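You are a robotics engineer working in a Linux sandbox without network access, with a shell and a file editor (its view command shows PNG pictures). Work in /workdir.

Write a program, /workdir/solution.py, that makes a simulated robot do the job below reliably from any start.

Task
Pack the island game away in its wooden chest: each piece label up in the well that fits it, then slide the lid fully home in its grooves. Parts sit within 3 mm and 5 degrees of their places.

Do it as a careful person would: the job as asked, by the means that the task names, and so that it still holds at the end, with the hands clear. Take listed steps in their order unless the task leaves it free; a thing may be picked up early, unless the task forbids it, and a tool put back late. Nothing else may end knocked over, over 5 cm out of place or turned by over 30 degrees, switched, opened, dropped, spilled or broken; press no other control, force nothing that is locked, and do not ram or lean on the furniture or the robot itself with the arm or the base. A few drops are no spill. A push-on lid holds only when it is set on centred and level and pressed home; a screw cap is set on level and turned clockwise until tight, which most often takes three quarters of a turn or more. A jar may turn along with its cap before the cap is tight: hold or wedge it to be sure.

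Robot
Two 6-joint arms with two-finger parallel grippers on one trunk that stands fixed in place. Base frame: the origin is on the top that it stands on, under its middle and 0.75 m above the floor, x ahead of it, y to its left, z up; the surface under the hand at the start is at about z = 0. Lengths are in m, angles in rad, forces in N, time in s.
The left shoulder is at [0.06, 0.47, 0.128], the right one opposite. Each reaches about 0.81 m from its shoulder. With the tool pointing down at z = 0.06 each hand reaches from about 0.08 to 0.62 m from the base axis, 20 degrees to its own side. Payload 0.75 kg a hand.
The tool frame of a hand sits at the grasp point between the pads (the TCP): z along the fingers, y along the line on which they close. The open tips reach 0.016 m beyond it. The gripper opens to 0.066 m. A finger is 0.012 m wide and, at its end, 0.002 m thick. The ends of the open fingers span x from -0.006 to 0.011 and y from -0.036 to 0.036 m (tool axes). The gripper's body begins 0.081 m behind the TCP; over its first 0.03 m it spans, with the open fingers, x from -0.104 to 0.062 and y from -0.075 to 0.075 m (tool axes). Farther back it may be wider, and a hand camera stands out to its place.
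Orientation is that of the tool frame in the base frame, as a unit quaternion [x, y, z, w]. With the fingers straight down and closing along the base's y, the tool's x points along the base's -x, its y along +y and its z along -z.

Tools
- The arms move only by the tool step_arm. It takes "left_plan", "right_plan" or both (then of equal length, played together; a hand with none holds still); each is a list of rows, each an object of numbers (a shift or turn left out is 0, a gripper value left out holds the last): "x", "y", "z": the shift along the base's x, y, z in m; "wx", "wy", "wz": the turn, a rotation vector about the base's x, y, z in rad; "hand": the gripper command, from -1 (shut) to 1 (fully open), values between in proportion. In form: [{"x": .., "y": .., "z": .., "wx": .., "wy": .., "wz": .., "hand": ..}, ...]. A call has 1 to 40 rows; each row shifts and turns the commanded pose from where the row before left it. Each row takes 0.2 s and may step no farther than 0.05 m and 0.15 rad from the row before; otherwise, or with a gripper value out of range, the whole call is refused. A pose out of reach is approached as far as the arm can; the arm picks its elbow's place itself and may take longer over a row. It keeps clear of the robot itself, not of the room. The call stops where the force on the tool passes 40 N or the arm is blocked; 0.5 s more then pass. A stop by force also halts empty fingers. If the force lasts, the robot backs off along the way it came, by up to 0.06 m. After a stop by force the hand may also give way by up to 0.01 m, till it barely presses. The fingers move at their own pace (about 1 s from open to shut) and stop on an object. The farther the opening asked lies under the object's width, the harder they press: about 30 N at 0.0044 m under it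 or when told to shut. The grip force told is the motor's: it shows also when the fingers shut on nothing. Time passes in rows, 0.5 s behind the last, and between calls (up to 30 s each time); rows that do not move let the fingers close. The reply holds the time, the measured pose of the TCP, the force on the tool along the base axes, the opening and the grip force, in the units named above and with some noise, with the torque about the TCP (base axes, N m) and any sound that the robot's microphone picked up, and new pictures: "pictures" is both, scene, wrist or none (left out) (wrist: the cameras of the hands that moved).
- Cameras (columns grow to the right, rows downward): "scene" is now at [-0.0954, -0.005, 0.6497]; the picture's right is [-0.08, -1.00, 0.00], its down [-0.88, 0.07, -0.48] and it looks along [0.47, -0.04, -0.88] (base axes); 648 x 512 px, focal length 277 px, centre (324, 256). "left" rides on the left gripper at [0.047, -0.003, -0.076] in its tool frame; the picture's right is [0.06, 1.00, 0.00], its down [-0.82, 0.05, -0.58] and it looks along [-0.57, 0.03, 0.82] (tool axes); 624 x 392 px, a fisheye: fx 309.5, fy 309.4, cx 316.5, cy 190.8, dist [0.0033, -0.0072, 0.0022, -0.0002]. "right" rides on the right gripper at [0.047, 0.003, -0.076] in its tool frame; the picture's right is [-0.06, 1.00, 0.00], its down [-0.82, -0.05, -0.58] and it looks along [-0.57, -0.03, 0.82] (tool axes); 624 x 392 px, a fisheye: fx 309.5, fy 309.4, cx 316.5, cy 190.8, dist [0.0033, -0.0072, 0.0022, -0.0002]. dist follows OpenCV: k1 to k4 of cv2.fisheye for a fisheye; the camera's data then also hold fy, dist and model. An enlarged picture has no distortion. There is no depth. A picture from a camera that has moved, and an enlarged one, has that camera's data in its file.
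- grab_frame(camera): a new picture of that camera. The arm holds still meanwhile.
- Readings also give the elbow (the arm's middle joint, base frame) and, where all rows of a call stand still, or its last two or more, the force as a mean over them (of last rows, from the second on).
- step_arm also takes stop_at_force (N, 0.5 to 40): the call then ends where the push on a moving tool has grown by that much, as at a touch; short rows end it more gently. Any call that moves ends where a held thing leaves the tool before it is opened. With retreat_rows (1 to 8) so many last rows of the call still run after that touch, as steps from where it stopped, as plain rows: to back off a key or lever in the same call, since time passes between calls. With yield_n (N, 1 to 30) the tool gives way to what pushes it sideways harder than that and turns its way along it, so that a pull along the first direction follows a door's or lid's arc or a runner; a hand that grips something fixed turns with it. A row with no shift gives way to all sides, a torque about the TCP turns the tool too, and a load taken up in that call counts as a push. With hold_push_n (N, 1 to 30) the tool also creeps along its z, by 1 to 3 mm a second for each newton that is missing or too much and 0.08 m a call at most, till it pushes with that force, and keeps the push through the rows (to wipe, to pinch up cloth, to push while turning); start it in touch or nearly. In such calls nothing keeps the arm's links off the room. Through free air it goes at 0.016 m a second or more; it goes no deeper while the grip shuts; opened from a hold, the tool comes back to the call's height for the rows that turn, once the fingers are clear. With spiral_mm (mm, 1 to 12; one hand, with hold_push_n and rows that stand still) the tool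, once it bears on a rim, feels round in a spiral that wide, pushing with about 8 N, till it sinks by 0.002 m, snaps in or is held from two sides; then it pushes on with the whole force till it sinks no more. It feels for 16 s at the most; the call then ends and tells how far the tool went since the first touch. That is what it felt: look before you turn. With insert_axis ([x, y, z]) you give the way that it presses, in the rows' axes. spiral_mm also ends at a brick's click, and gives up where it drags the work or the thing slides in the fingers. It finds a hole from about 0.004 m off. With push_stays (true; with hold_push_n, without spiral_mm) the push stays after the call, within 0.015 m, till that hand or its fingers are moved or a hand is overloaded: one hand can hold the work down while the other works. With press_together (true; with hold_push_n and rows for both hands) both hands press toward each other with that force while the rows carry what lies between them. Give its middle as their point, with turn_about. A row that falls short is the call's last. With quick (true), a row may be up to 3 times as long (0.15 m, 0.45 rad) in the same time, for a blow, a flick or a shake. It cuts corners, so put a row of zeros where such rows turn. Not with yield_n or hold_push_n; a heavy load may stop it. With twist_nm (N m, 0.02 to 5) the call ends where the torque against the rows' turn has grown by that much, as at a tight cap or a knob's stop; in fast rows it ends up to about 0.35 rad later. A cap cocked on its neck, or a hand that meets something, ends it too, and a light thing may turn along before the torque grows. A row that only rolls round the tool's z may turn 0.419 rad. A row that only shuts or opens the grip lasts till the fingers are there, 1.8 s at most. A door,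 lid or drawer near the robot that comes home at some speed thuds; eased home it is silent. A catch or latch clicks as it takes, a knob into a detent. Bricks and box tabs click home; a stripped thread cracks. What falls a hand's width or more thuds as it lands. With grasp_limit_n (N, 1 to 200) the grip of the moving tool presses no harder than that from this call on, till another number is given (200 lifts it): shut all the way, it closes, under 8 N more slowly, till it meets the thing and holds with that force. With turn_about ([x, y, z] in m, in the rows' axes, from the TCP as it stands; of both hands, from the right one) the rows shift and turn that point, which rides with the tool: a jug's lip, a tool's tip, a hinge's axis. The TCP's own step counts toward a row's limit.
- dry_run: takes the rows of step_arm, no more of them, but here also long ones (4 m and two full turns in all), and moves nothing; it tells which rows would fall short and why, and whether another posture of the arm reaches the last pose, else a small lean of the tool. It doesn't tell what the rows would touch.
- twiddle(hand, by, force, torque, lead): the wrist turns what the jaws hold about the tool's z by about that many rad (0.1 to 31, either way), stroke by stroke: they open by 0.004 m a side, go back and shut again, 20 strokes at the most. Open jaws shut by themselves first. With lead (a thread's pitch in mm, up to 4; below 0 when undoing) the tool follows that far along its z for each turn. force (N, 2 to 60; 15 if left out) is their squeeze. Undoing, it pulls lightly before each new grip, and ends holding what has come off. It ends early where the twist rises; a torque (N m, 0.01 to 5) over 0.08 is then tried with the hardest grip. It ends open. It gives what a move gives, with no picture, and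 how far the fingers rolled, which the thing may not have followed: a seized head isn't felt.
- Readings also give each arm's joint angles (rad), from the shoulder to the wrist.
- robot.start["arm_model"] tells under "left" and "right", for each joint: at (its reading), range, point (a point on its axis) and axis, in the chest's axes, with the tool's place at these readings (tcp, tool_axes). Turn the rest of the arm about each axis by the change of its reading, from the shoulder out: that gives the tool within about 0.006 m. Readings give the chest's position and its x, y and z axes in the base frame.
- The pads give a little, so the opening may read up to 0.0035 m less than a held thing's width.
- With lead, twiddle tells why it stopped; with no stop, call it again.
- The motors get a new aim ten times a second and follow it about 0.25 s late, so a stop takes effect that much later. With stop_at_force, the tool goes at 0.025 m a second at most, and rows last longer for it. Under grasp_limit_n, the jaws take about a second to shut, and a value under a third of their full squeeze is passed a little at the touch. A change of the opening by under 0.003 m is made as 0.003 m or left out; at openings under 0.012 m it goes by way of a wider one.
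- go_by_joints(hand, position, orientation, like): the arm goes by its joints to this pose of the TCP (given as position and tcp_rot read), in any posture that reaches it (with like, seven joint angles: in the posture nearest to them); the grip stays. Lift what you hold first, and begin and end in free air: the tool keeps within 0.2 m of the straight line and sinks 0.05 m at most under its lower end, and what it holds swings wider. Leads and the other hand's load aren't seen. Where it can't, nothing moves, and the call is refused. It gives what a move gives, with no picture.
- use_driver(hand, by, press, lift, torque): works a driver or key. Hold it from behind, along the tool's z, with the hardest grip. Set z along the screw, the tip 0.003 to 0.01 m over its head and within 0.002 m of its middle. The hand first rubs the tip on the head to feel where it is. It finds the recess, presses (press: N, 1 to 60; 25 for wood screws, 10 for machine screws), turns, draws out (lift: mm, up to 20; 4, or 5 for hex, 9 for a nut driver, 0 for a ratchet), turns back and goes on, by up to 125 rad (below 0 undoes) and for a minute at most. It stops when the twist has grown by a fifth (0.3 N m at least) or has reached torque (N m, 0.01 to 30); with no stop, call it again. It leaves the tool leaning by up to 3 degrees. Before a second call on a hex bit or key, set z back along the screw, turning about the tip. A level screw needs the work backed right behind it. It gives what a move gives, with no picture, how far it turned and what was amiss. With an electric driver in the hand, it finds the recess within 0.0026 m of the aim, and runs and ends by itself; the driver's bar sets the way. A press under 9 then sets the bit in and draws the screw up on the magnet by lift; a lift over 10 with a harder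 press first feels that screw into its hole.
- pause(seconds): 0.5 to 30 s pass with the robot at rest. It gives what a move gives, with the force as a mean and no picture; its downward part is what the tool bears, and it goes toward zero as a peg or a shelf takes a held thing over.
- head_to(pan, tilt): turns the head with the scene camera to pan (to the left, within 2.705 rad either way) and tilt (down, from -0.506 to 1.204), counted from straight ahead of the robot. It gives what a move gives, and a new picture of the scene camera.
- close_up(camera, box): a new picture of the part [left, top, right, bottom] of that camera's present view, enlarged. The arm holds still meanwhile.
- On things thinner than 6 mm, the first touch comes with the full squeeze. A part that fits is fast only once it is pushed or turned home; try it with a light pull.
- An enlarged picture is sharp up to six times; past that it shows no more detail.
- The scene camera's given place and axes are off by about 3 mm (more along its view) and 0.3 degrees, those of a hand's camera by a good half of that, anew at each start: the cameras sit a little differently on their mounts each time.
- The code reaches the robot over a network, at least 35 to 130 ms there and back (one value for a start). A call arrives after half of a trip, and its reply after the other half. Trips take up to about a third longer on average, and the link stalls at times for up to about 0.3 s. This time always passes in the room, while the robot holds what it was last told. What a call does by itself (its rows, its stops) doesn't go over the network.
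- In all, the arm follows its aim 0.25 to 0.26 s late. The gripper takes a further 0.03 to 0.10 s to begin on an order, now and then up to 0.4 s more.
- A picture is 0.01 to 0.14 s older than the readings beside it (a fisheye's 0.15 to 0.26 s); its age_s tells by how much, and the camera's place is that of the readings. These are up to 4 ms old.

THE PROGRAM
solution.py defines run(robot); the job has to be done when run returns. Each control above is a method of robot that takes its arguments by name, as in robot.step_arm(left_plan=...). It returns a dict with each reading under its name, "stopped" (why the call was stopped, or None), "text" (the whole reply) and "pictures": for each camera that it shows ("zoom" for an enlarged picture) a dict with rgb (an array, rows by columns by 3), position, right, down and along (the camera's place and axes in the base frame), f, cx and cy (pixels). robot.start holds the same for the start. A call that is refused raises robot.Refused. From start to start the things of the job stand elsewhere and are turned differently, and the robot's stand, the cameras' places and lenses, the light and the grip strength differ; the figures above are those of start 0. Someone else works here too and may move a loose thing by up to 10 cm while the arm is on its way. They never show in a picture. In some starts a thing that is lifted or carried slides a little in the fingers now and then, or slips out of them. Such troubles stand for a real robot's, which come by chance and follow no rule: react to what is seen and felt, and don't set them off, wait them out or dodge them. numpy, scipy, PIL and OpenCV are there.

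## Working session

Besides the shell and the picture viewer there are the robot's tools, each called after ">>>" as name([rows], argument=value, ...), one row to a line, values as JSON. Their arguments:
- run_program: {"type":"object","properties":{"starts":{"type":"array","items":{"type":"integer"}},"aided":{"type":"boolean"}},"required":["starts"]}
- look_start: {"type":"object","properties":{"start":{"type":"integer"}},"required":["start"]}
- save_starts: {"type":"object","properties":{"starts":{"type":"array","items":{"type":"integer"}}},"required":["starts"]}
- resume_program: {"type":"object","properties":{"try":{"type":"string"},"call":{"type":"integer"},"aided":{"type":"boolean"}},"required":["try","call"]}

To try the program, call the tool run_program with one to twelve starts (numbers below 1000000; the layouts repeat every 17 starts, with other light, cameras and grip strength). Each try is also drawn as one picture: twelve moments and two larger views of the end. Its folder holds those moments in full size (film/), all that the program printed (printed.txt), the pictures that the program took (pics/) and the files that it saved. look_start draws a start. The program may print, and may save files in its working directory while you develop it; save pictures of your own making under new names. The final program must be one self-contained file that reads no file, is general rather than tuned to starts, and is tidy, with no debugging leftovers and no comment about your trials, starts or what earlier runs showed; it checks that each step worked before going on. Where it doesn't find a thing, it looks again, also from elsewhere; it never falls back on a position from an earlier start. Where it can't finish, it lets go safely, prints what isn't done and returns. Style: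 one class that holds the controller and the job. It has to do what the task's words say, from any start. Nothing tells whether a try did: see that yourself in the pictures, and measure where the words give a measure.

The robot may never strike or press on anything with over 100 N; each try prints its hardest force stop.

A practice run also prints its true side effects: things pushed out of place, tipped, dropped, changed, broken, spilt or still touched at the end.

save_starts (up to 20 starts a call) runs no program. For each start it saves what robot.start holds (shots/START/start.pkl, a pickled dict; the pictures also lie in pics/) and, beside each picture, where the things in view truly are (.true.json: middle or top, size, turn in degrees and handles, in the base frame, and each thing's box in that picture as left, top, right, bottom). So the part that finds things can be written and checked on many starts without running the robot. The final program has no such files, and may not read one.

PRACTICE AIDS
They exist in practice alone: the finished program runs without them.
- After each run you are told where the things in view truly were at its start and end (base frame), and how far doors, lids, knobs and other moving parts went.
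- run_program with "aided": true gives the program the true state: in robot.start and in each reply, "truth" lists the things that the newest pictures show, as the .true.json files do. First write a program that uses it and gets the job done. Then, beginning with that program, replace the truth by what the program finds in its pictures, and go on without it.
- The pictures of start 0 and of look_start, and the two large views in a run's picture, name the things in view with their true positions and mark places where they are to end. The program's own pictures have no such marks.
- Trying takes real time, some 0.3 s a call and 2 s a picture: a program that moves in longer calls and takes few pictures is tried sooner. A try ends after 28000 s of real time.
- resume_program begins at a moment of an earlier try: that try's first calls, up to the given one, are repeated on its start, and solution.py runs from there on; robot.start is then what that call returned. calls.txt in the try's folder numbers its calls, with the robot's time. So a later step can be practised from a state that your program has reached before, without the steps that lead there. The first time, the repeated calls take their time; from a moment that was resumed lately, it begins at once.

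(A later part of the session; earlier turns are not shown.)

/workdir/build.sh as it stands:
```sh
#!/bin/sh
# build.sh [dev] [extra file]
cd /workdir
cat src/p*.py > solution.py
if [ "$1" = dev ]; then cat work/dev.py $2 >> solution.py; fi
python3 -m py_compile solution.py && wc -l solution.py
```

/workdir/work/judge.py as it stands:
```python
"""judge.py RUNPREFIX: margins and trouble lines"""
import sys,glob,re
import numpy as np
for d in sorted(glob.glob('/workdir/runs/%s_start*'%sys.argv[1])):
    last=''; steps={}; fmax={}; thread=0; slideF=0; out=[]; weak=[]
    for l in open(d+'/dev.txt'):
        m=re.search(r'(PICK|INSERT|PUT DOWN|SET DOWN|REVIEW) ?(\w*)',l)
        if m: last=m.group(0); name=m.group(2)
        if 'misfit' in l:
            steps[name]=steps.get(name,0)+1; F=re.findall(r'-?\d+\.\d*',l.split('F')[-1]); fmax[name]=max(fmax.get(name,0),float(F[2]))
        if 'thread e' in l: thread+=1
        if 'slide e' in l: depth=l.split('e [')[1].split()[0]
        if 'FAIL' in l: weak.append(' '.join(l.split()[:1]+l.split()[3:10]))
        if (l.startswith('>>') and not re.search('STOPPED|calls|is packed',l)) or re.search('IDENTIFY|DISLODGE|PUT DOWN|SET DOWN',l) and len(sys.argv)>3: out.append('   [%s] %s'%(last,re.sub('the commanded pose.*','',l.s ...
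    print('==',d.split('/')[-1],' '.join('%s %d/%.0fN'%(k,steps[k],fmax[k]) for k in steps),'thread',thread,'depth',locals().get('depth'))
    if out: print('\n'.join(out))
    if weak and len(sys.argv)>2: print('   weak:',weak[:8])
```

>>> run_program(starts=[7,8,10,11,12,13,14,15,16,9], aided=true)

```text
start 7: the program ran to its end; ended at 472 s after 220 calls; force stops 0; side effects: none; picture: runs/020_start7/film.png
truly, at the start (base frame, m): wooden game chest middle [0.304, -0.044, 0.032], turned -97.0 degrees; map tile box middle [0.382, 0.343, 0.025], turned -146.0 degrees; dice cup middle [0.305, 0.202, 0.027], turned 89.0 degrees; sand timer middle [0.276, -0.348, 0.027], turned 3.0 degrees; ship box middle [0.608, 0.201, 0.018], turned 50.0 degrees; tide card box middle [0.442, 0.042, 0.022], turned 168.0 degrees; pawn box middle [0.164, 0.278, 0.017], turned 88.0 degrees; coin tin middle [0.296, -0.463, 0.021], turned 98.0 degrees; sliding lid middle [0.393, -0.335, 0.017], turned -82.0 degrees; parts tray middle [0.376, 0.275, 0.006], turned -85.0 degrees; parts tray middle [0.345, -0.342, 0.006], turned -82.0 degrees
truly, at the end (base frame, m): wooden game chest middle [0.307, -0.042, 0.032], turned -97.0 degrees; map tile box middle [0.349, 0.004, 0.026], turned 83.0 degrees; dice cup middle [0.333, -0.116, 0.028], turned 28.0 degrees; sand timer middle [0.342, -0.065, 0.028], turned 24.0 degrees; ship box middle [0.282, 0.033, 0.024], turned 83.0 degrees; tide card box middle [0.279, -0.012, 0.028], turned -97.0 degrees; pawn box middle [0.27, -0.058, 0.023], turned 173.0 degrees; coin tin middle [0.264, -0.111, 0.022], turned 173.0 degrees; sliding lid middle [0.306, -0.043, 0.065], turned -97.0 degrees; orange walking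 shorts middle [0.397, -0.712, 0.028], its own corners (two of the hem, then the upper outer ends) [[0.434, -0.735, 0.001], [0.426, -0.641, 0.001], [0.44, -0.628, 0.044], [0.463, -0.754, 0.011]], the middle of its top edge [0.406, -0.629, 0.051], 22% lying open; folded shorts middle [0.122, -0.751, 0.024], turned -89.0 degrees; folded shorts middle [0.104, -0.766, 0.008], turned -91.0 degrees; parts tray middle [0.345, -0.342, 0.006], turned -82.0 degrees; parts tray middle [0.376, 0.275, 0.006], turned -85.0 degrees
The game is packed and the lid is home.
calls 220 real 717 s seated 7

start 8: the program ran to its end; ended at 424 s after 206 calls; force stops 0; side effects: none; picture: runs/020_start8/film.png
truly, at the start (base frame, m): wooden game chest middle [0.314, -0.038, 0.032], turned -83.0 degrees; map tile box middle [0.32, 0.324, 0.025], turned -124.0 degrees; dice cup middle [0.562, 0.195, 0.022], turned 33.0 degrees; sand timer middle [0.289, -0.333, 0.027], turned -141.0 degrees; ship box middle [0.344, 0.204, 0.023], turned -152.0 degrees; tide card box middle [0.307, 0.422, 0.022], turned -92.0 degrees; pawn box middle [0.228, 0.241, 0.022], turned 83.0 degrees; coin tin middle [0.24, -0.405, 0.021], turned 47.0 degrees; sliding lid middle [0.425, -0.377, 0.017], turned -107.0 degrees; parts tray middle [0.34, 0.245, 0.006], turned -90.0 degrees; parts tray middle [0.379, -0.363, 0.006], turned -107.0 degrees
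truly, at the end (base frame, m): wooden game chest middle [0.317, -0.036, 0.032], turned -83.0 degrees; map tile box middle [0.347, 0.019, 0.026], turned 97.0 degrees; dice cup middle [0.36, -0.101, 0.028], turned -61.0 degrees; sand timer middle [0.356, -0.05, 0.028], turned -117.0 degrees; ship box middle [0.276, 0.031, 0.024], turned -83.0 degrees; tide card box middle [0.284, -0.013, 0.028], turned -83.0 degrees; pawn box middle [0.286, -0.059, 0.023], turned 97.0 degrees; coin tin middle [0.291, -0.113, 0.022], turned 132.0 degrees; sliding lid middle [0.317, -0.037, 0.065], turned -83.0 degrees; orange walking shorts middle [0.397, -0.712, 0.028], its own corners (two of the hem, then the upper outer ends) [[0.434, -0.735, 0.001], [0.426, -0.641, 0.001], [0.44, -0.628, 0.044], [0.463, -0.754, 0.011]], the middle of its top edge [0.406, -0.629, 0.051], 22% lying open; folded shorts middle [0.122, -0.751, 0.024], turned -89.0 degrees; folded shorts middle [0.104, -0.766, 0.008], turned -91.0 degrees; parts tray middle [0.379, -0.363, 0.006], turned -107.0 degrees; parts tray middle [0.34, 0.245, 0.006], turned -90.0 degrees
The game is packed and the lid is home.
calls 206 real 646 s seated 7

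start 10: the program ran to its end; ended at 744 s after 298 calls; force stops 0; side effects: none; picture: runs/020_start10/film.png
truly, at the start (base frame, m): wooden game chest middle [0.305, -0.04, 0.032], turned -90.0 degrees; map tile box middle [0.568, 0.238, 0.02], turned 135.0 degrees; dice cup middle [0.606, 0.012, 0.022], turned 109.0 degrees; sand timer middle [0.18, -0.094, 0.022], turned 6.0 degrees; ship box middle [0.429, 0.17, 0.023], turned 158.0 degrees; tide card box middle [0.276, 0.165, 0.027], turned 20.0 degrees; pawn box middle [0.499, 0.035, 0.017], turned 3.0 degrees; coin tin middle [0.254, -0.363, 0.021], turned 80.0 degrees; sliding lid middle [0.393, -0.351, 0.017], turned -100.0 degrees; parts tray middle [0.378, 0.244, 0.006], turned -84.0 degrees; parts tray middle [0.346, -0.343, 0.006], turned -100.0 degrees
truly, at the end (base frame, m): wooden game chest middle [0.308, -0.037, 0.032], turned -90.0 degrees; map tile box middle [0.344, 0.013, 0.026], turned 90.0 degrees; dice cup middle [0.344, -0.107, 0.028], turned 52.0 degrees; sand timer middle [0.346, -0.057, 0.028], turned 38.0 degrees; ship box middle [0.274, 0.034, 0.024], turned -90.0 degrees; tide card box middle [0.276, -0.012, 0.028], turned 90.0 degrees; pawn box middle [0.273, -0.058, 0.023], turned -91.0 degrees; coin tin middle [0.274, -0.111, 0.022], turned 142.0 degrees; sliding lid middle [0.307, -0.039, 0.065], turned -90.0 degrees; orange walking shorts middle [0.397, -0.712, 0.028], its own corners (two of the hem, then the upper outer ends) [[0.434, -0.735, 0.001], [0.426, -0.641, 0.001], [0.44, -0.628, 0.044], [0.463, -0.754, 0.011]], the middle of its top edge [0.406, -0.629, 0.051], 22% lying open; folded shorts middle [0.122, -0.751, 0.024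], turned -89.0 degrees; folded shorts middle [0.104, -0.766, 0.008], turned -91.0 degrees; parts tray middle [0.346, -0.343, 0.006], turned -100.0 degrees; parts tray middle [0.376, 0.244, 0.006], turned -84.0 degrees
The game is packed and the lid is home.
calls 298 real 1026 s seated 7

start 11: the program ran to its end; ended at 460 s after 220 calls; force stops 0; side effects: none; picture: runs/020_start11/film.png
truly, at the start (base frame, m): wooden game chest middle [0.307, -0.045, 0.032], turned -85.0 degrees; map tile box middle [0.544, 0.364, 0.02], turned 89.0 degrees; dice cup middle [0.563, 0.272, 0.022], turned 143.0 degrees; sand timer middle [0.257, -0.52, 0.022], turned 13.0 degrees; ship box middle [0.561, 0.101, 0.018], turned 69.0 degrees; tide card box middle [0.139, 0.215, 0.022], turned -73.0 degrees; pawn box middle [0.44, 0.263, 0.022], turned -3.0 degrees; coin tin middle [0.12, -0.089, 0.016], turned 44.0 degrees; sliding lid middle [0.388, -0.325, 0.017], turned -90.0 degrees; parts tray middle [0.34, 0.245, 0.006], turned -90.0 degrees; parts tray middle [0.34, -0.325, 0.006], turned -90.0 degrees
truly, at the end (base frame, m): wooden game chest middle [0.31, -0.042, 0.032], turned -85.0 degrees; map tile box middle [0.343, 0.011, 0.026], turned 95.0 degrees; dice cup middle [0.352, -0.108, 0.028], turned 59.0 degrees; sand timer middle [0.349, -0.06, 0.028], turned 94.0 degrees; ship box middle [0.27, 0.026, 0.024], turned 95.0 degrees; tide card box middle [0.276, -0.019, 0.028], turned 95.0 degrees; pawn box middle [0.278, -0.065, 0.023], turned -85.0 degrees; coin tin middle [0.282, -0.119, 0.022], turned 64.0 degrees; sliding lid middle [0.31, -0.044, 0.065], turned -85.0 degrees; orange walking shorts middle [0.397, -0.712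, 0.028], its own corners (two of the hem, then the upper outer ends) [[0.434, -0.735, 0.001], [0.426, -0.641, 0.001], [0.44, -0.628, 0.044], [0.463, -0.754, 0.011]], the middle of its top edge [0.406, -0.629, 0.051], 22% lying open; folded shorts middle [0.122, -0.751, 0.024], turned -89.0 degrees; folded shorts middle [0.104, -0.765, 0.008], turned -91.0 degrees; parts tray middle [0.34, -0.325, 0.006], turned -90.0 degrees; parts tray middle [0.34, 0.245, 0.006], turned -90.0 degrees
The game is packed and the lid is home.
calls 220 real 703 s seated 7

start 12: the program ran to its end; ended at 421 s after 215 calls; force stops 0; side effects: none; picture: runs/020_start12/film.png
truly, at the start (base frame, m): wooden game chest middle [0.317, -0.036, 0.032], turned -90.0 degrees; map tile box middle [0.47, 0.28, 0.025], turned 18.0 degrees; dice cup middle [0.532, -0.081, 0.022], turned -133.0 degrees; sand timer middle [0.268, -0.32, 0.027], turned -158.0 degrees; ship box middle [0.403, 0.369, 0.023], turned -175.0 degrees; tide card box middle [0.13, 0.329, 0.022], turned 90.0 degrees; pawn box middle [0.5, 0.36, 0.022], turned -116.0 degrees; coin tin middle [0.234, -0.42, 0.021], turned -78.0 degrees; sliding lid middle [0.411, -0.351, 0.017], turned -100.0 degrees; parts tray middle [0.375, 0.28, 0.006], turned -103.0 degrees; parts tray middle [0.363, -0.343, 0.006], turned -100.0 degrees
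truly, at the end (base frame, m): wooden game chest middle [0.32, -0.032, 0.032], turned -90.0 degrees; map tile box middle [0.357, 0.017, 0.026], turned -91.0 degrees; dice cup middle [0.355, -0.102, 0.028], turned -120.0 degrees; sand timer middle [0.357, -0.052, 0.028], turned -130.0 degrees; ship box middle [0.286, 0.039, 0.024], turned -90.0 degrees; tide card box middle [0.288, -0.007, 0.028], turned -90.0 degrees; pawn box middle [0.286, -0.054, 0.023], turned -91.0 degrees; coin tin middle [0.285, -0.106, 0.022], turned -2.0 degrees; sliding lid middle [0.319, -0.034, 0.065], turned -90.0 degrees; orange walking shorts middle [0.397, -0.712, 0.028], its own corners (two of the hem, then the upper outer ends) [[0.434, -0.735, 0.001], [0.426, -0.641, 0.001], [0.44, -0.628, 0.044], [0.463, -0.754, 0.011]], the middle of its top edge [0.406, -0.629, 0.051], 22% lying open; folded shorts middle [0.122, -0.751, 0.024], turned -89.0 degrees; folded shorts middle [0.104, -0.766, 0.008], turned -91.0 degrees; parts tray middle [0.363, -0.343, 0.006], turned -100.0 degrees; parts tray middle [0.375, 0.28, 0.006], turned -103.0 degrees
The game is packed and the lid is home.
calls 215 real 659 s seated 7

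start 13: the program ran to its end; ended at 661 s after 265 calls; force stops 0; side effects: none; picture: runs/020_start13/film.png
truly, at the start (base frame, m): wooden game chest middle [0.314, -0.03, 0.032], turned -93.0 degrees; map tile box middle [0.471, 0.323, 0.025], turned -92.0 degrees; dice cup middle [0.569, 0.064, 0.022], turned 45.0 degrees; sand timer middle [0.248, -0.393, 0.027], turned 25.0 degrees; ship box middle [0.395, 0.188, 0.023], turned -155.0 degrees; tide card box middle [0.553, 0.203, 0.022], turned -57.0 degrees; pawn box middle [0.403, 0.312, 0.022], turned 55.0 degrees; coin tin middle [0.152, -0.101, 0.016], turned -119.0 degrees; sliding lid middle [0.415, -0.333, 0.017], turned -99.0 degrees; parts tray middle [0.379, 0.271, 0.006], turned -92.0 degrees; parts tray middle [0.368, -0.325, 0.006], turned -99.0 degrees
truly, at the end (base frame, m): wooden game chest middle [0.315, -0.027, 0.032], turned -93.0 degrees; map tile box middle [0.355, 0.021, 0.026], turned 87.0 degrees; dice cup middle [0.348, -0.099, 0.028], turned -58.0 degrees; sand timer middle [0.352, -0.048, 0.028], turned -49.0 degrees; ship box middle [0.286, 0.046, 0.024], turned -93.0 degrees; tide card box middle [0.285, 0.002, 0.028], turned -93.0 degrees; pawn box middle [0.28, -0.045, 0.023], turned 87.0 degrees; coin tin middle [0.276, -0.099, 0.022], turned -111.0 degrees; sliding lid middle [0.314, -0.028, 0.065], turned -93.0 degrees; orange walking shorts middle [0.397, -0.712, 0.028], its own corners (two of the hem, then the upper outer ends) [[0.434, -0.735, 0.001], [0.426, -0.641, 0.001], [0.44, -0.628, 0.044], [0.463, -0.754, 0.011]], the middle of its top edge [0.406, -0.629, 0.051], 22% lying open; folded shorts middle [0.122, -0.751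, 0.024], turned -89.0 degrees; folded shorts middle [0.104, -0.766, 0.008], turned -91.0 degrees; parts tray middle [0.368, -0.325, 0.006], turned -99.0 degrees; parts tray middle [0.379, 0.271, 0.006], turned -92.0 degrees
The game is packed and the lid is home.
calls 265 real 909 s seated 7

start 14: the program ran to its end; ended at 576 s after 251 calls; force stops 0; side effects: none; picture: runs/020_start14/film.png
truly, at the start (base frame, m): wooden game chest middle [0.281, -0.033, 0.032], turned -85.0 degrees; map tile box middle [0.402, 0.341, 0.025], turned -141.0 degrees; dice cup middle [0.458, 0.161, 0.027], turned 12.0 degrees; sand timer middle [0.066, -0.112, 0.022], turned 84.0 degrees; ship box middle [0.552, 0.095, 0.018], turned 151.0 degrees; tide card box middle [0.547, 0.287, 0.022], turned 177.0 degrees; pawn box middle [0.311, 0.309, 0.022], turned 65.0 degrees; coin tin middle [0.253, -0.276, 0.021], turned -101.0 degrees; sliding lid middle [0.41, -0.357, 0.017], turned -104.0 degrees; parts tray middle [0.333, 0.257, 0.006], turned -86.0 degrees; parts tray middle [0.363, -0.345, 0.006], turned -104.0 degrees
truly, at the end (base frame, m): wooden game chest middle [0.283, -0.033, 0.032], turned -85.0 degrees; map tile box middle [0.316, 0.02, 0.026], turned 95.0 degrees; dice cup middle [0.324, -0.1, 0.028], turned -68.0 degrees; sand timer middle [0.322, -0.049, 0.028], turned 57.0 degrees; ship box middle [0.245, 0.036, 0.024], turned -86.0 degrees; tide card box middle [0.25, -0.01, 0.028], turned -85.0 degrees; pawn box middle [0.252, -0.056, 0.023], turned -85.0 degrees; coin tin middle [0.254, -0.109, 0.022], turned -52.0 degrees; sliding lid middle [0.283, -0.034, 0.065], turned -85.0 degrees; orange walking shorts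 middle [0.397, -0.712, 0.028], its own corners (two of the hem, then the upper outer ends) [[0.434, -0.735, 0.001], [0.426, -0.641, 0.001], [0.44, -0.628, 0.044], [0.463, -0.754, 0.011]], the middle of its top edge [0.406, -0.629, 0.051], 22% lying open; folded shorts middle [0.122, -0.751, 0.024], turned -89.0 degrees; folded shorts middle [0.104, -0.766, 0.008], turned -91.0 degrees; parts tray middle [0.363, -0.345, 0.006], turned -104.0 degrees; parts tray middle [0.333, 0.257, 0.006], turned -86.0 degrees
The game is packed and the lid is home.
calls 251 real 842 s seated 7

start 15: the program ran to its end; ended at 444 s after 218 calls; force stops 0; side effects: none; picture: runs/020_start15/film.png
truly, at the start (base frame, m): wooden game chest middle [0.315, -0.026, 0.032], turned -88.0 degrees; map tile box middle [0.439, 0.277, 0.025], turned 80.0 degrees; dice cup middle [0.595, 0.054, 0.022], turned -43.0 degrees; sand timer middle [0.188, -0.101, 0.022], turned 63.0 degrees; ship box middle [0.125, 0.204, 0.018], turned -39.0 degrees; tide card box middle [0.256, 0.225, 0.027], turned -53.0 degrees; pawn box middle [0.362, 0.163, 0.022], turned 3.0 degrees; coin tin middle [0.259, -0.331, 0.021], turned -77.0 degrees; sliding lid middle [0.42, -0.35, 0.017], turned -78.0 degrees; parts tray middle [0.373, 0.269, 0.006], turned -102.0 degrees; parts tray middle [0.373, -0.36, 0.006], turned -78.0 degrees
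truly, at the end (base frame, m): wooden game chest middle [0.32, -0.025, 0.032], turned -88.0 degrees; map tile box middle [0.355, 0.025, 0.026], turned 92.0 degrees; dice cup middle [0.359, -0.094, 0.028], turned -139.0 degrees; sand timer middle [0.359, -0.043, 0.028], turned 66.0 degrees; ship box middle [0.283, 0.045, 0.024], turned 92.0 degrees; tide card box middle [0.288, -0.001, 0.028], turned -88.0 degrees; pawn box middle [0.286, -0.047, 0.023], turned 92.0 degrees; coin tin middle [0.289, -0.1, 0.022], turned -52.0 degrees; sliding lid middle [0.319, -0.027, 0.065], turned -88.0 degrees; orange walking shorts middle [0.397, -0.712, 0.028], its own corners (two of the hem, then the upper outer ends) [[0.434, -0.735, 0.001], [0.426, -0.641, 0.001], [0.44, -0.628, 0.044], [0.463, -0.754, 0.011]], the middle of its top edge [0.406, -0.629, 0.051], 22% lying open; folded shorts middle [0.122, -0.751, 0.024], turned -89.0 degrees; folded shorts middle [0.104, -0.766, 0.008], turned -91.0 degrees; parts tray middle [0.373, -0.36, 0.006], turned -78.0 degrees; parts tray middle [0.373, 0.269, 0.006], turned -102.0 degrees
The game is packed and the lid is home.
calls 218 real 667 s seated 7

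start 16: the program ran to its end; ended at 403 s after 198 calls; force stops 0; side effects: none; picture: runs/020_start16/film.png
truly, at the start (base frame, m): wooden game chest middle [0.267, -0.04, 0.032], turned -81.0 degrees; map tile box middle [0.421, 0.322, 0.025], turned -95.0 degrees; dice cup middle [0.532, 0.306, 0.022], turned 156.0 degrees; sand timer middle [0.305, -0.23, 0.027], turned 180.0 degrees; ship box middle [0.257, 0.191, 0.023], turned 130.0 degrees; tide card box middle [0.339, 0.326, 0.027], turned -157.0 degrees; pawn box middle [0.328, 0.197, 0.022], turned -172.0 degrees; coin tin middle [0.254, -0.417, 0.021], turned 138.0 degrees; sliding lid middle [0.426, -0.352, 0.017], turned -99.0 degrees; parts tray middle [0.327, 0.274, 0.006], turned -95.0 degrees; parts tray middle [0.378, -0.345, 0.006], turned -99.0 degrees
truly, at the end (base frame, m): wooden game chest middle [0.269, -0.038, 0.032], turned -81.0 degrees; map tile box middle [0.298, 0.017, 0.026], turned -81.0 degrees; dice cup middle [0.316, -0.1, 0.028], turned 122.0 degrees; sand timer middle [0.311, -0.051, 0.028], turned -170.0 degrees; ship box middle [0.225, 0.027, 0.024], turned 99.0 degrees; tide card box middle [0.234, -0.018, 0.028], turned -81.0 degrees; pawn box middle [0.238, -0.063, 0.023], turned -170.0 degrees; coin tin middle [0.247, -0.116, 0.022], turned -139.0 degrees; sliding lid middle [0.27, -0.039, 0.065], turned -81.0 degrees; orange walking shorts middle [0.397, -0.712, 0.028], its own corners (two of the hem, then the upper outer ends) [[0.434, -0.735, 0.001], [0.426, -0.641, 0.001], [0.44, -0.628, 0.044], [0.463, -0.754, 0.011]], the middle of its top edge [0.406, -0.629, 0.051], 22% lying open; folded shorts middle [0.122, -0.751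, 0.024], turned -89.0 degrees; folded shorts middle [0.104, -0.766, 0.008], turned -91.0 degrees; parts tray middle [0.378, -0.345, 0.006], turned -99.0 degrees; parts tray middle [0.327, 0.274, 0.006], turned -95.0 degrees
The game is packed and the lid is home.
calls 198 real 626 s seated 7

start 9: the program ran to its end; ended at 421 s after 208 calls; force stops 0; side effects: none; picture: runs/020_start9/film.png
truly, at the start (base frame, m): wooden game chest middle [0.355, 0.044, 0.032], turned 93.0 degrees; map tile box middle [0.169, -0.067, 0.02], turned -175.0 degrees; dice cup middle [0.131, 0.087, 0.022], turned 60.0 degrees; sand timer middle [0.506, 0.266, 0.022], turned 53.0 degrees; ship box middle [0.357, -0.208, 0.023], turned 119.0 degrees; tide card box middle [0.185, -0.221, 0.027], turned -121.0 degrees; pawn box middle [0.309, -0.331, 0.022], turned 120.0 degrees; coin tin middle [0.401, 0.43, 0.021], turned 21.0 degrees; sliding lid middle [0.256, 0.349, 0.017], turned 87.0 degrees; parts tray middle [0.288, -0.274, 0.006], turned 84.0 degrees; parts tray middle [0.304, 0.346, 0.006], turned 87.0 degrees
truly, at the end (base frame, m): wooden game chest middle [0.357, 0.04, 0.032], turned 93.0 degrees; sliding lid middle [0.356, 0.041, 0.065], turned 93.0 degrees; orange walking shorts middle [0.253, 0.712, 0.028], its own corners (two of the hem, then the upper outer ends) [[0.215, 0.735, 0.001], [0.224, 0.641, 0.001], [0.21, 0.628, 0.044], [0.187, 0.754, 0.011]], the middle of its top edge [0.244, 0.629, 0.051], 22% lying open; folded shorts middle [0.527, 0.751, 0.024], turned 91.0 degrees; parts tray middle [0.304, 0.346, 0.006], turned 87.0 degrees; folded shorts middle [0.546, 0.766, 0.008], turned 89.0 degrees; parts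 tray middle [0.288, -0.274, 0.006], turned 84.0 degrees
The game is packed and the lid is home.
calls 208 real 658 s seated 7
```

```bash
cd /workdir && python3 work/judge.py 020 w | cut -c1-330
```

```text
== 020_start10 ship 10/2N sand 13/2N tide 13/2N map 13/1N pawn 10/2N coin 13/6N dice 12/12N thread 15 depth -222.
   [PICK ship] >> the ship box is not where it was
   [INSERT tide] >> stopped in row 5 (left hand): the held thing left the tool; 
   [INSERT map] >> stopped in row 5 (left hand): the held thing left the tool; 
   weak: ['#11 left ship box FAIL sup 0.06 con', '#18 head ship box FAIL sup 0.34 con', '#23 head ship box FAIL sup 0.32 con']
== 020_start11 ship 10/1N sand 10/2N tide 10/2N map 13/10N pawn 13/1N coin 12/2N dice 16/12N thread 18 depth -221.3
== 020_start12 ship 9/2N sand 7/6N tide 15/11N map 16/9N pawn 15/9N coin 10/2N dice 18/8N thread 15 depth -221.9
== 020_start13 ship 9/3N sand 13/4N tide 15/8N map 13/6N pawn 13/2N coin 12/2N dice 10/6N thread 15 depth -222.2
   [INSERT sand] >> stopped in row 6 (right hand): the held thing left the tool; 
   [INSERT dice] >> stopped in row 7 (right hand): the held thing left the tool; 
   weak: ['#197 right chest FAIL sup 0.72 con 0.12']
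== 020_start14 ship 10/4N sand 22/7N tide 10/12N map 13/7N pawn 13/6N coin 12/2N dice 15/8N thread 15 depth -221.6
   [PICK dice] >> the dice cup has moved
   [PICK dice] >> the dice cup is not where it was
   weak: ['#155 left dice cup FAIL sup 0.13 con']
== 020_start15 ship 10/2N sand 12/11N tide 10/1N map 10/7N pawn 12/5N coin 16/1N dice 15/11N thread 15 depth -222.7
== 020_start16 ship 10/2N sand 10/3N tide 18/9N map 12/4N pawn 9/2N coin 12/2N dice 12/2N thread 15 depth -222.3
== 020_start7 ship 10/3N sand 9/9N tide 16/2N map 15/1N pawn 7/2N coin 16/2N dice 10/6N thread 15 depth -221.9
== 020_start8 ship 13/2N sand 10/5N tide 7/2N map 16/4N pawn 13/2N coin 10/2N dice 12/5N thread 15 depth -221.6
== 020_start9 ship 10/2N sand 13/6N tide 12/9N map 10/2N pawn 10/2N coin 12/2N dice 10/6N thread 15 depth -221.9
```

```bash
cd /workdir && cp -r src /tmp/src_020 && (echo "MODE=True"; cat work/sab1.py) > /tmp/sab.py; ./build.sh dev /tmp/sab.py
```

```text
1691 solution.py
```

>>> run_program(starts=[1,4,126,12,16,9], aided=true)

```text
start 1: the program ran to its end; ended at 1052 s after 570 calls; force stops 0; side effects: none; picture: runs/021_start1/film.png
truly, at the start (base frame, m): wooden game chest middle [0.305, -0.04, 0.032], turned -90.0 degrees; map tile box middle [0.329, 0.165, 0.025], turned 137.0 degrees; dice cup middle [0.12, 0.215, 0.022], turned 171.0 degrees; sand timer middle [0.296, -0.279, 0.027], turned 3.0 degrees; ship box middle [0.574, 0.335, 0.018], turned 139.0 degrees; tide card box middle [0.415, 0.206, 0.027], turned 144.0 degrees; pawn box middle [0.529, 0.101, 0.017], turned 22.0 degrees; coin tin middle [0.18, -0.106, 0.016], turned 76.0 degrees; sliding lid middle [0.422, -0.307, 0.017], turned -91.0 degrees; parts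 tray middle [0.34, 0.245, 0.006], turned -90.0 degrees; parts tray middle [0.374, -0.306, 0.006], turned -91.0 degrees
truly, at the end (base frame, m): wooden game chest middle [0.305, -0.039, 0.032], turned -90.0 degrees; map tile box middle [0.329, 0.165, 0.025], turned 137.0 degrees; dice cup middle [0.12, 0.215, 0.022], turned 171.0 degrees; sand timer middle [0.343, -0.059, 0.028], turned 59.0 degrees; ship box middle [0.273, 0.032, 0.024], turned -90.0 degrees; tide card box middle [0.01, 0.118, 0.01], turned -59.0 degrees; pawn box middle [0.529, 0.101, 0.017], turned 22.0 degrees; coin tin middle [0.18, -0.106, 0.016], turned 76.0 degrees; sliding lid middle [0.422, -0.307, 0.017], turned -91.0 degrees; orange walking shorts middle [0.397, -0.712, 0.028], its own corners (two of the hem, then the upper outer ends) [[0.434, -0.735, 0.001], [0.426, -0.641, 0.001], [0.44, -0.628, 0.044], [0.463, -0.754, 0.011]], the middle of its top edge [0.406, -0.629, 0.051], 22% lying open; folded shorts middle [0.122, -0.751, 0.024], turned -89.0 degrees; folded shorts middle [0.104, -0.766, 0.008], turned -91.0 degrees; parts tray middle [0.374, -0.306, 0.006], turned -91.0 degrees; parts tray middle [0.34, 0.245, 0.006], turned -90.0 degrees
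Not done: the tide card box is not in its well; the map tile box is not in its well; the pawn box is not in its well; the coin tin is not in its well; the dice cup is not in its well; the lid is not home
calls 570 real 1220 s seated 2

start 4: the program ran to its end; ended at 2173 s after 694 calls; force stops 14, the hardest at 49 N; side effects: none; picture: runs/021_start4/film.png
truly, at the start (base frame, m): wooden game chest middle [0.309, -0.036, 0.032], turned -94.0 degrees; map tile box middle [0.465, 0.014, 0.02], turned 107.0 degrees; dice cup middle [0.534, 0.331, 0.022], turned 2.0 degrees; sand timer middle [0.228, -0.317, 0.027], turned 91.0 degrees; ship box middle [0.354, 0.175, 0.023], turned -30.0 degrees; tide card box middle [0.224, 0.414, 0.022], turned -103.0 degrees; pawn box middle [0.42, 0.285, 0.022], turned -123.0 degrees; coin tin middle [0.266, -0.432, 0.021], turned 49.0 degrees; sliding lid middle [0.392, -0.347, 0.017], turned -92.0 degrees; parts tray middle [0.34, 0.245, 0.006], turned -90.0 degrees; parts tray middle [0.344, -0.345, 0.006], turned -92.0 degrees
truly, at the end (base frame, m): wooden game chest middle [0.355, 0.01, 0.032], turned -95.0 degrees; map tile box middle [0.396, 0.056, 0.026], turned 85.0 degrees; dice cup middle [0.384, -0.064, 0.028], turned -40.0 degrees; sand timer middle [0.391, -0.015, 0.028], turned 160.0 degrees; ship box middle [0.328, 0.085, 0.024], turned -95.0 degrees; tide card box middle [0.326, 0.038, 0.028], turned -97.0 degrees; pawn box middle [0.318, -0.009, 0.023], turned 175.0 degrees; coin tin middle [0.314, -0.061, 0.022], turned -177.0 degrees; sliding lid middle [0.354, 0.008, 0.065], turned -95.0 degrees; orange walking shorts middle [0.397, -0.712, 0.028], its own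 corners (two of the hem, then the upper outer ends) [[0.434, -0.735, 0.001], [0.426, -0.641, 0.001], [0.44, -0.628, 0.044], [0.463, -0.754, 0.011]], the middle of its top edge [0.406, -0.629, 0.051], 22% lying open; folded shorts middle [0.122, -0.751, 0.024], turned -89.0 degrees; folded shorts middle [0.104, -0.766, 0.008], turned -91.0 degrees; parts tray middle [0.344, -0.345, 0.006], turned -92.0 degrees; parts tray middle [0.344, 0.264, 0.006], turned -92.0 degrees
The game is packed and the lid is home.
calls 694 real 2799 s seated 7

start 126: the program ran to its end; ended at 1450 s after 501 calls; force stops 0; side effects: none; picture: runs/021_start126/film.png
truly, at the start (base frame, m): wooden game chest middle [0.304, -0.044, 0.032], turned -97.0 degrees; map tile box middle [0.382, 0.343, 0.025], turned -146.0 degrees; dice cup middle [0.305, 0.202, 0.027], turned 89.0 degrees; sand timer middle [0.276, -0.348, 0.027], turned 3.0 degrees; ship box middle [0.608, 0.201, 0.018], turned 50.0 degrees; tide card box middle [0.442, 0.042, 0.022], turned 168.0 degrees; pawn box middle [0.164, 0.278, 0.017], turned 88.0 degrees; coin tin middle [0.296, -0.463, 0.021], turned 98.0 degrees; sliding lid middle [0.393, -0.335, 0.017], turned -82.0 degrees; parts tray middle [0.376, 0.275, 0.006], turned -85.0 degrees; parts tray middle [0.345, -0.342, 0.006], turned -82.0 degrees
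truly, at the end (base frame, m): wooden game chest middle [0.282, -0.04, 0.032], turned -91.0 degrees; map tile box middle [0.319, 0.009, 0.026], turned 89.0 degrees; dice cup middle [0.318, -0.11, 0.028], turned 49.0 degrees; sand timer middle [0.32, -0.061, 0.028], turned -84.0 degrees; ship box middle [0.251, 0.034, 0.024], turned 90.0 degrees; tide card box middle [0.251, -0.014, 0.028], turned -91.0 degrees; pawn box middle [0.248, -0.061, 0.023], turned 179.0 degrees; coin tin middle [0.247, -0.113, 0.022], turned 174.0 degrees; sliding lid middle [0.282, -0.041, 0.065], turned -91.0 degrees; orange walking shorts middle [0.397, -0.712, 0.028], its own corners (two of the hem, then the upper outer ends) [[0.434, -0.735, 0.001], [0.426, -0.641, 0.001], [0.44, -0.628, 0.044], [0.463, -0.754, 0.011]], the middle of its top edge [0.406, -0.629, 0.051], 22% lying open; folded shorts middle [0.122, -0.751, 0.024], turned -89.0 degrees; folded shorts middle [0.104, -0.766, 0.008], turned -91.0 degrees; parts tray middle [0.345, -0.342, 0.006], turned -82.0 degrees; parts tray middle [0.376, 0.275, 0.006], turned -85.0 degrees
The game is packed and the lid is home.
calls 501 real 1813 s seated 7

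start 12: the program ran to its end; ended at 2295 s after 746 calls; force stops 5, the hardest at 46 N; side effects: none; picture: runs/021_start12/film.png
truly, at the start (base frame, m): wooden game chest middle [0.317, -0.036, 0.032], turned -90.0 degrees; map tile box middle [0.47, 0.28, 0.025], turned 18.0 degrees; dice cup middle [0.532, -0.081, 0.022], turned -133.0 degrees; sand timer middle [0.268, -0.32, 0.027], turned -158.0 degrees; ship box middle [0.403, 0.369, 0.023], turned -175.0 degrees; tide card box middle [0.13, 0.329, 0.022], turned 90.0 degrees; pawn box middle [0.5, 0.36, 0.022], turned -116.0 degrees; coin tin middle [0.234, -0.42, 0.021], turned -78.0 degrees; sliding lid middle [0.411, -0.351, 0.017], turned -100.0 degrees; parts tray middle [0.375, 0.28, 0.006], turned -103.0 degrees; parts tray middle [0.363, -0.343, 0.006], turned -100.0 degrees
truly, at the end (base frame, m): wooden game chest middle [0.355, -0.037, 0.032], turned -92.0 degrees; map tile box middle [0.392, 0.012, 0.026], turned -92.0 degrees; dice cup middle [0.388, -0.109, 0.028], turned -126.0 degrees; sand timer middle [0.391, -0.058, 0.028], turned -92.0 degrees; ship box middle [0.323, 0.036, 0.024], turned -93.0 degrees; tide card box middle [0.323, -0.011, 0.028], turned 89.0 degrees; pawn box middle [0.32, -0.057, 0.023], turned 88.0 degrees; coin tin middle [0.319, -0.109, 0.022], turned 21.0 degrees; sliding lid middle [0.354, -0.039, 0.065], turned -92.0 degrees; orange walking shorts middle [0.397, -0.712, 0.028], its own corners (two of the hem, then the upper outer ends) [[0.434, -0.735, 0.001], [0.426, -0.641, 0.001], [0.44, -0.628, 0.044], [0.463, -0.754, 0.011]], the middle of its top edge [0.406, -0.629, 0.051], 22% lying open; folded shorts middle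 [0.122, -0.751, 0.024], turned -89.0 degrees; folded shorts middle [0.104, -0.766, 0.008], turned -91.0 degrees; parts tray middle [0.363, -0.343, 0.006], turned -100.0 degrees; parts tray middle [0.375, 0.28, 0.006], turned -103.0 degrees
The game is packed and the lid is home.
calls 746 real 2809 s seated 7

start 16: the program ran to its end; ended at 1009 s after 324 calls; force stops 0; side effects: none; picture: runs/021_start16/film.png
truly, at the start (base frame, m): wooden game chest middle [0.267, -0.04, 0.032], turned -81.0 degrees; map tile box middle [0.421, 0.322, 0.025], turned -95.0 degrees; dice cup middle [0.532, 0.306, 0.022], turned 156.0 degrees; sand timer middle [0.305, -0.23, 0.027], turned 180.0 degrees; ship box middle [0.257, 0.191, 0.023], turned 130.0 degrees; tide card box middle [0.339, 0.326, 0.027], turned -157.0 degrees; pawn box middle [0.328, 0.197, 0.022], turned -172.0 degrees; coin tin middle [0.254, -0.417, 0.021], turned 138.0 degrees; sliding lid middle [0.426, -0.352, 0.017], turned -99.0 degrees; parts tray middle [0.327, 0.274, 0.006], turned -95.0 degrees; parts tray middle [0.378, -0.345, 0.006], turned -99.0 degrees
truly, at the end (base frame, m): wooden game chest middle [0.269, -0.041, 0.032], turned -81.0 degrees; map tile box middle [0.297, 0.015, 0.026], turned -82.0 degrees; dice cup middle [0.316, -0.104, 0.028], turned -67.0 degrees; sand timer middle [0.31, -0.054, 0.028], turned 160.0 degrees; ship box middle [0.224, 0.026, 0.024], turned 99.0 degrees; tide card box middle [0.233, -0.02, 0.028], turned -81.0 degrees; pawn box middle [0.238, -0.068, 0.023], turned 99.0 degrees; coin tin middle [0.246, -0.118, 0.022], turned -176.0 degrees; sliding lid middle [0.269, -0.042, 0.065], turned -81.0 degrees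; orange walking shorts middle [0.397, -0.712, 0.028], its own corners (two of the hem, then the upper outer ends) [[0.434, -0.735, 0.001], [0.426, -0.641, 0.001], [0.44, -0.628, 0.044], [0.463, -0.754, 0.011]], the middle of its top edge [0.406, -0.629, 0.051], 22% lying open; folded shorts middle [0.122, -0.751, 0.024], turned -89.0 degrees; folded shorts middle [0.104, -0.766, 0.008], turned -91.0 degrees; parts tray middle [0.378, -0.345, 0.006], turned -99.0 degrees; parts tray middle [0.327, 0.274, 0.006], turned -95.0 degrees
The game is packed and the lid is home.
calls 324 real 1282 s seated 7

start 9: the program ran to its end; ended at 1305 s after 445 calls; force stops 0; side effects: none; picture: runs/021_start9/film.png
truly, at the start (base frame, m): wooden game chest middle [0.355, 0.044, 0.032], turned 93.0 degrees; map tile box middle [0.169, -0.067, 0.02], turned -175.0 degrees; dice cup middle [0.131, 0.087, 0.022], turned 60.0 degrees; sand timer middle [0.506, 0.266, 0.022], turned 53.0 degrees; ship box middle [0.357, -0.208, 0.023], turned 119.0 degrees; tide card box middle [0.185, -0.221, 0.027], turned -121.0 degrees; pawn box middle [0.309, -0.331, 0.022], turned 120.0 degrees; coin tin middle [0.401, 0.43, 0.021], turned 21.0 degrees; sliding lid middle [0.256, 0.349, 0.017], turned 87.0 degrees; parts tray middle [0.288, -0.274, 0.006], turned 84.0 degrees; parts tray middle [0.304, 0.346, 0.006], turned 87.0 degrees
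truly, at the end (base frame, m): wooden game chest middle [0.357, 0.041, 0.032], turned 93.0 degrees; sliding lid middle [0.356, 0.043, 0.065], turned 93.0 degrees; orange walking shorts middle [0.253, 0.712, 0.028], its own corners (two of the hem, then the upper outer ends) [[0.215, 0.735, 0.001], [0.224, 0.641, 0.001], [0.21, 0.628, 0.044], [0.187, 0.754, 0.011]], the middle of its top edge [0.244, 0.629, 0.051], 22% lying open; folded shorts middle [0.527, 0.751, 0.024], turned 91.0 degrees; parts tray middle [0.304, 0.346, 0.006], turned 87.0 degrees; folded shorts middle [0.546, 0.766, 0.008], turned 89.0 degrees; parts tray middle [0.288, -0.274, 0.006], turned 84.0 degrees
The game is packed and the lid is home.
calls 445 real 1622 s seated 7
```

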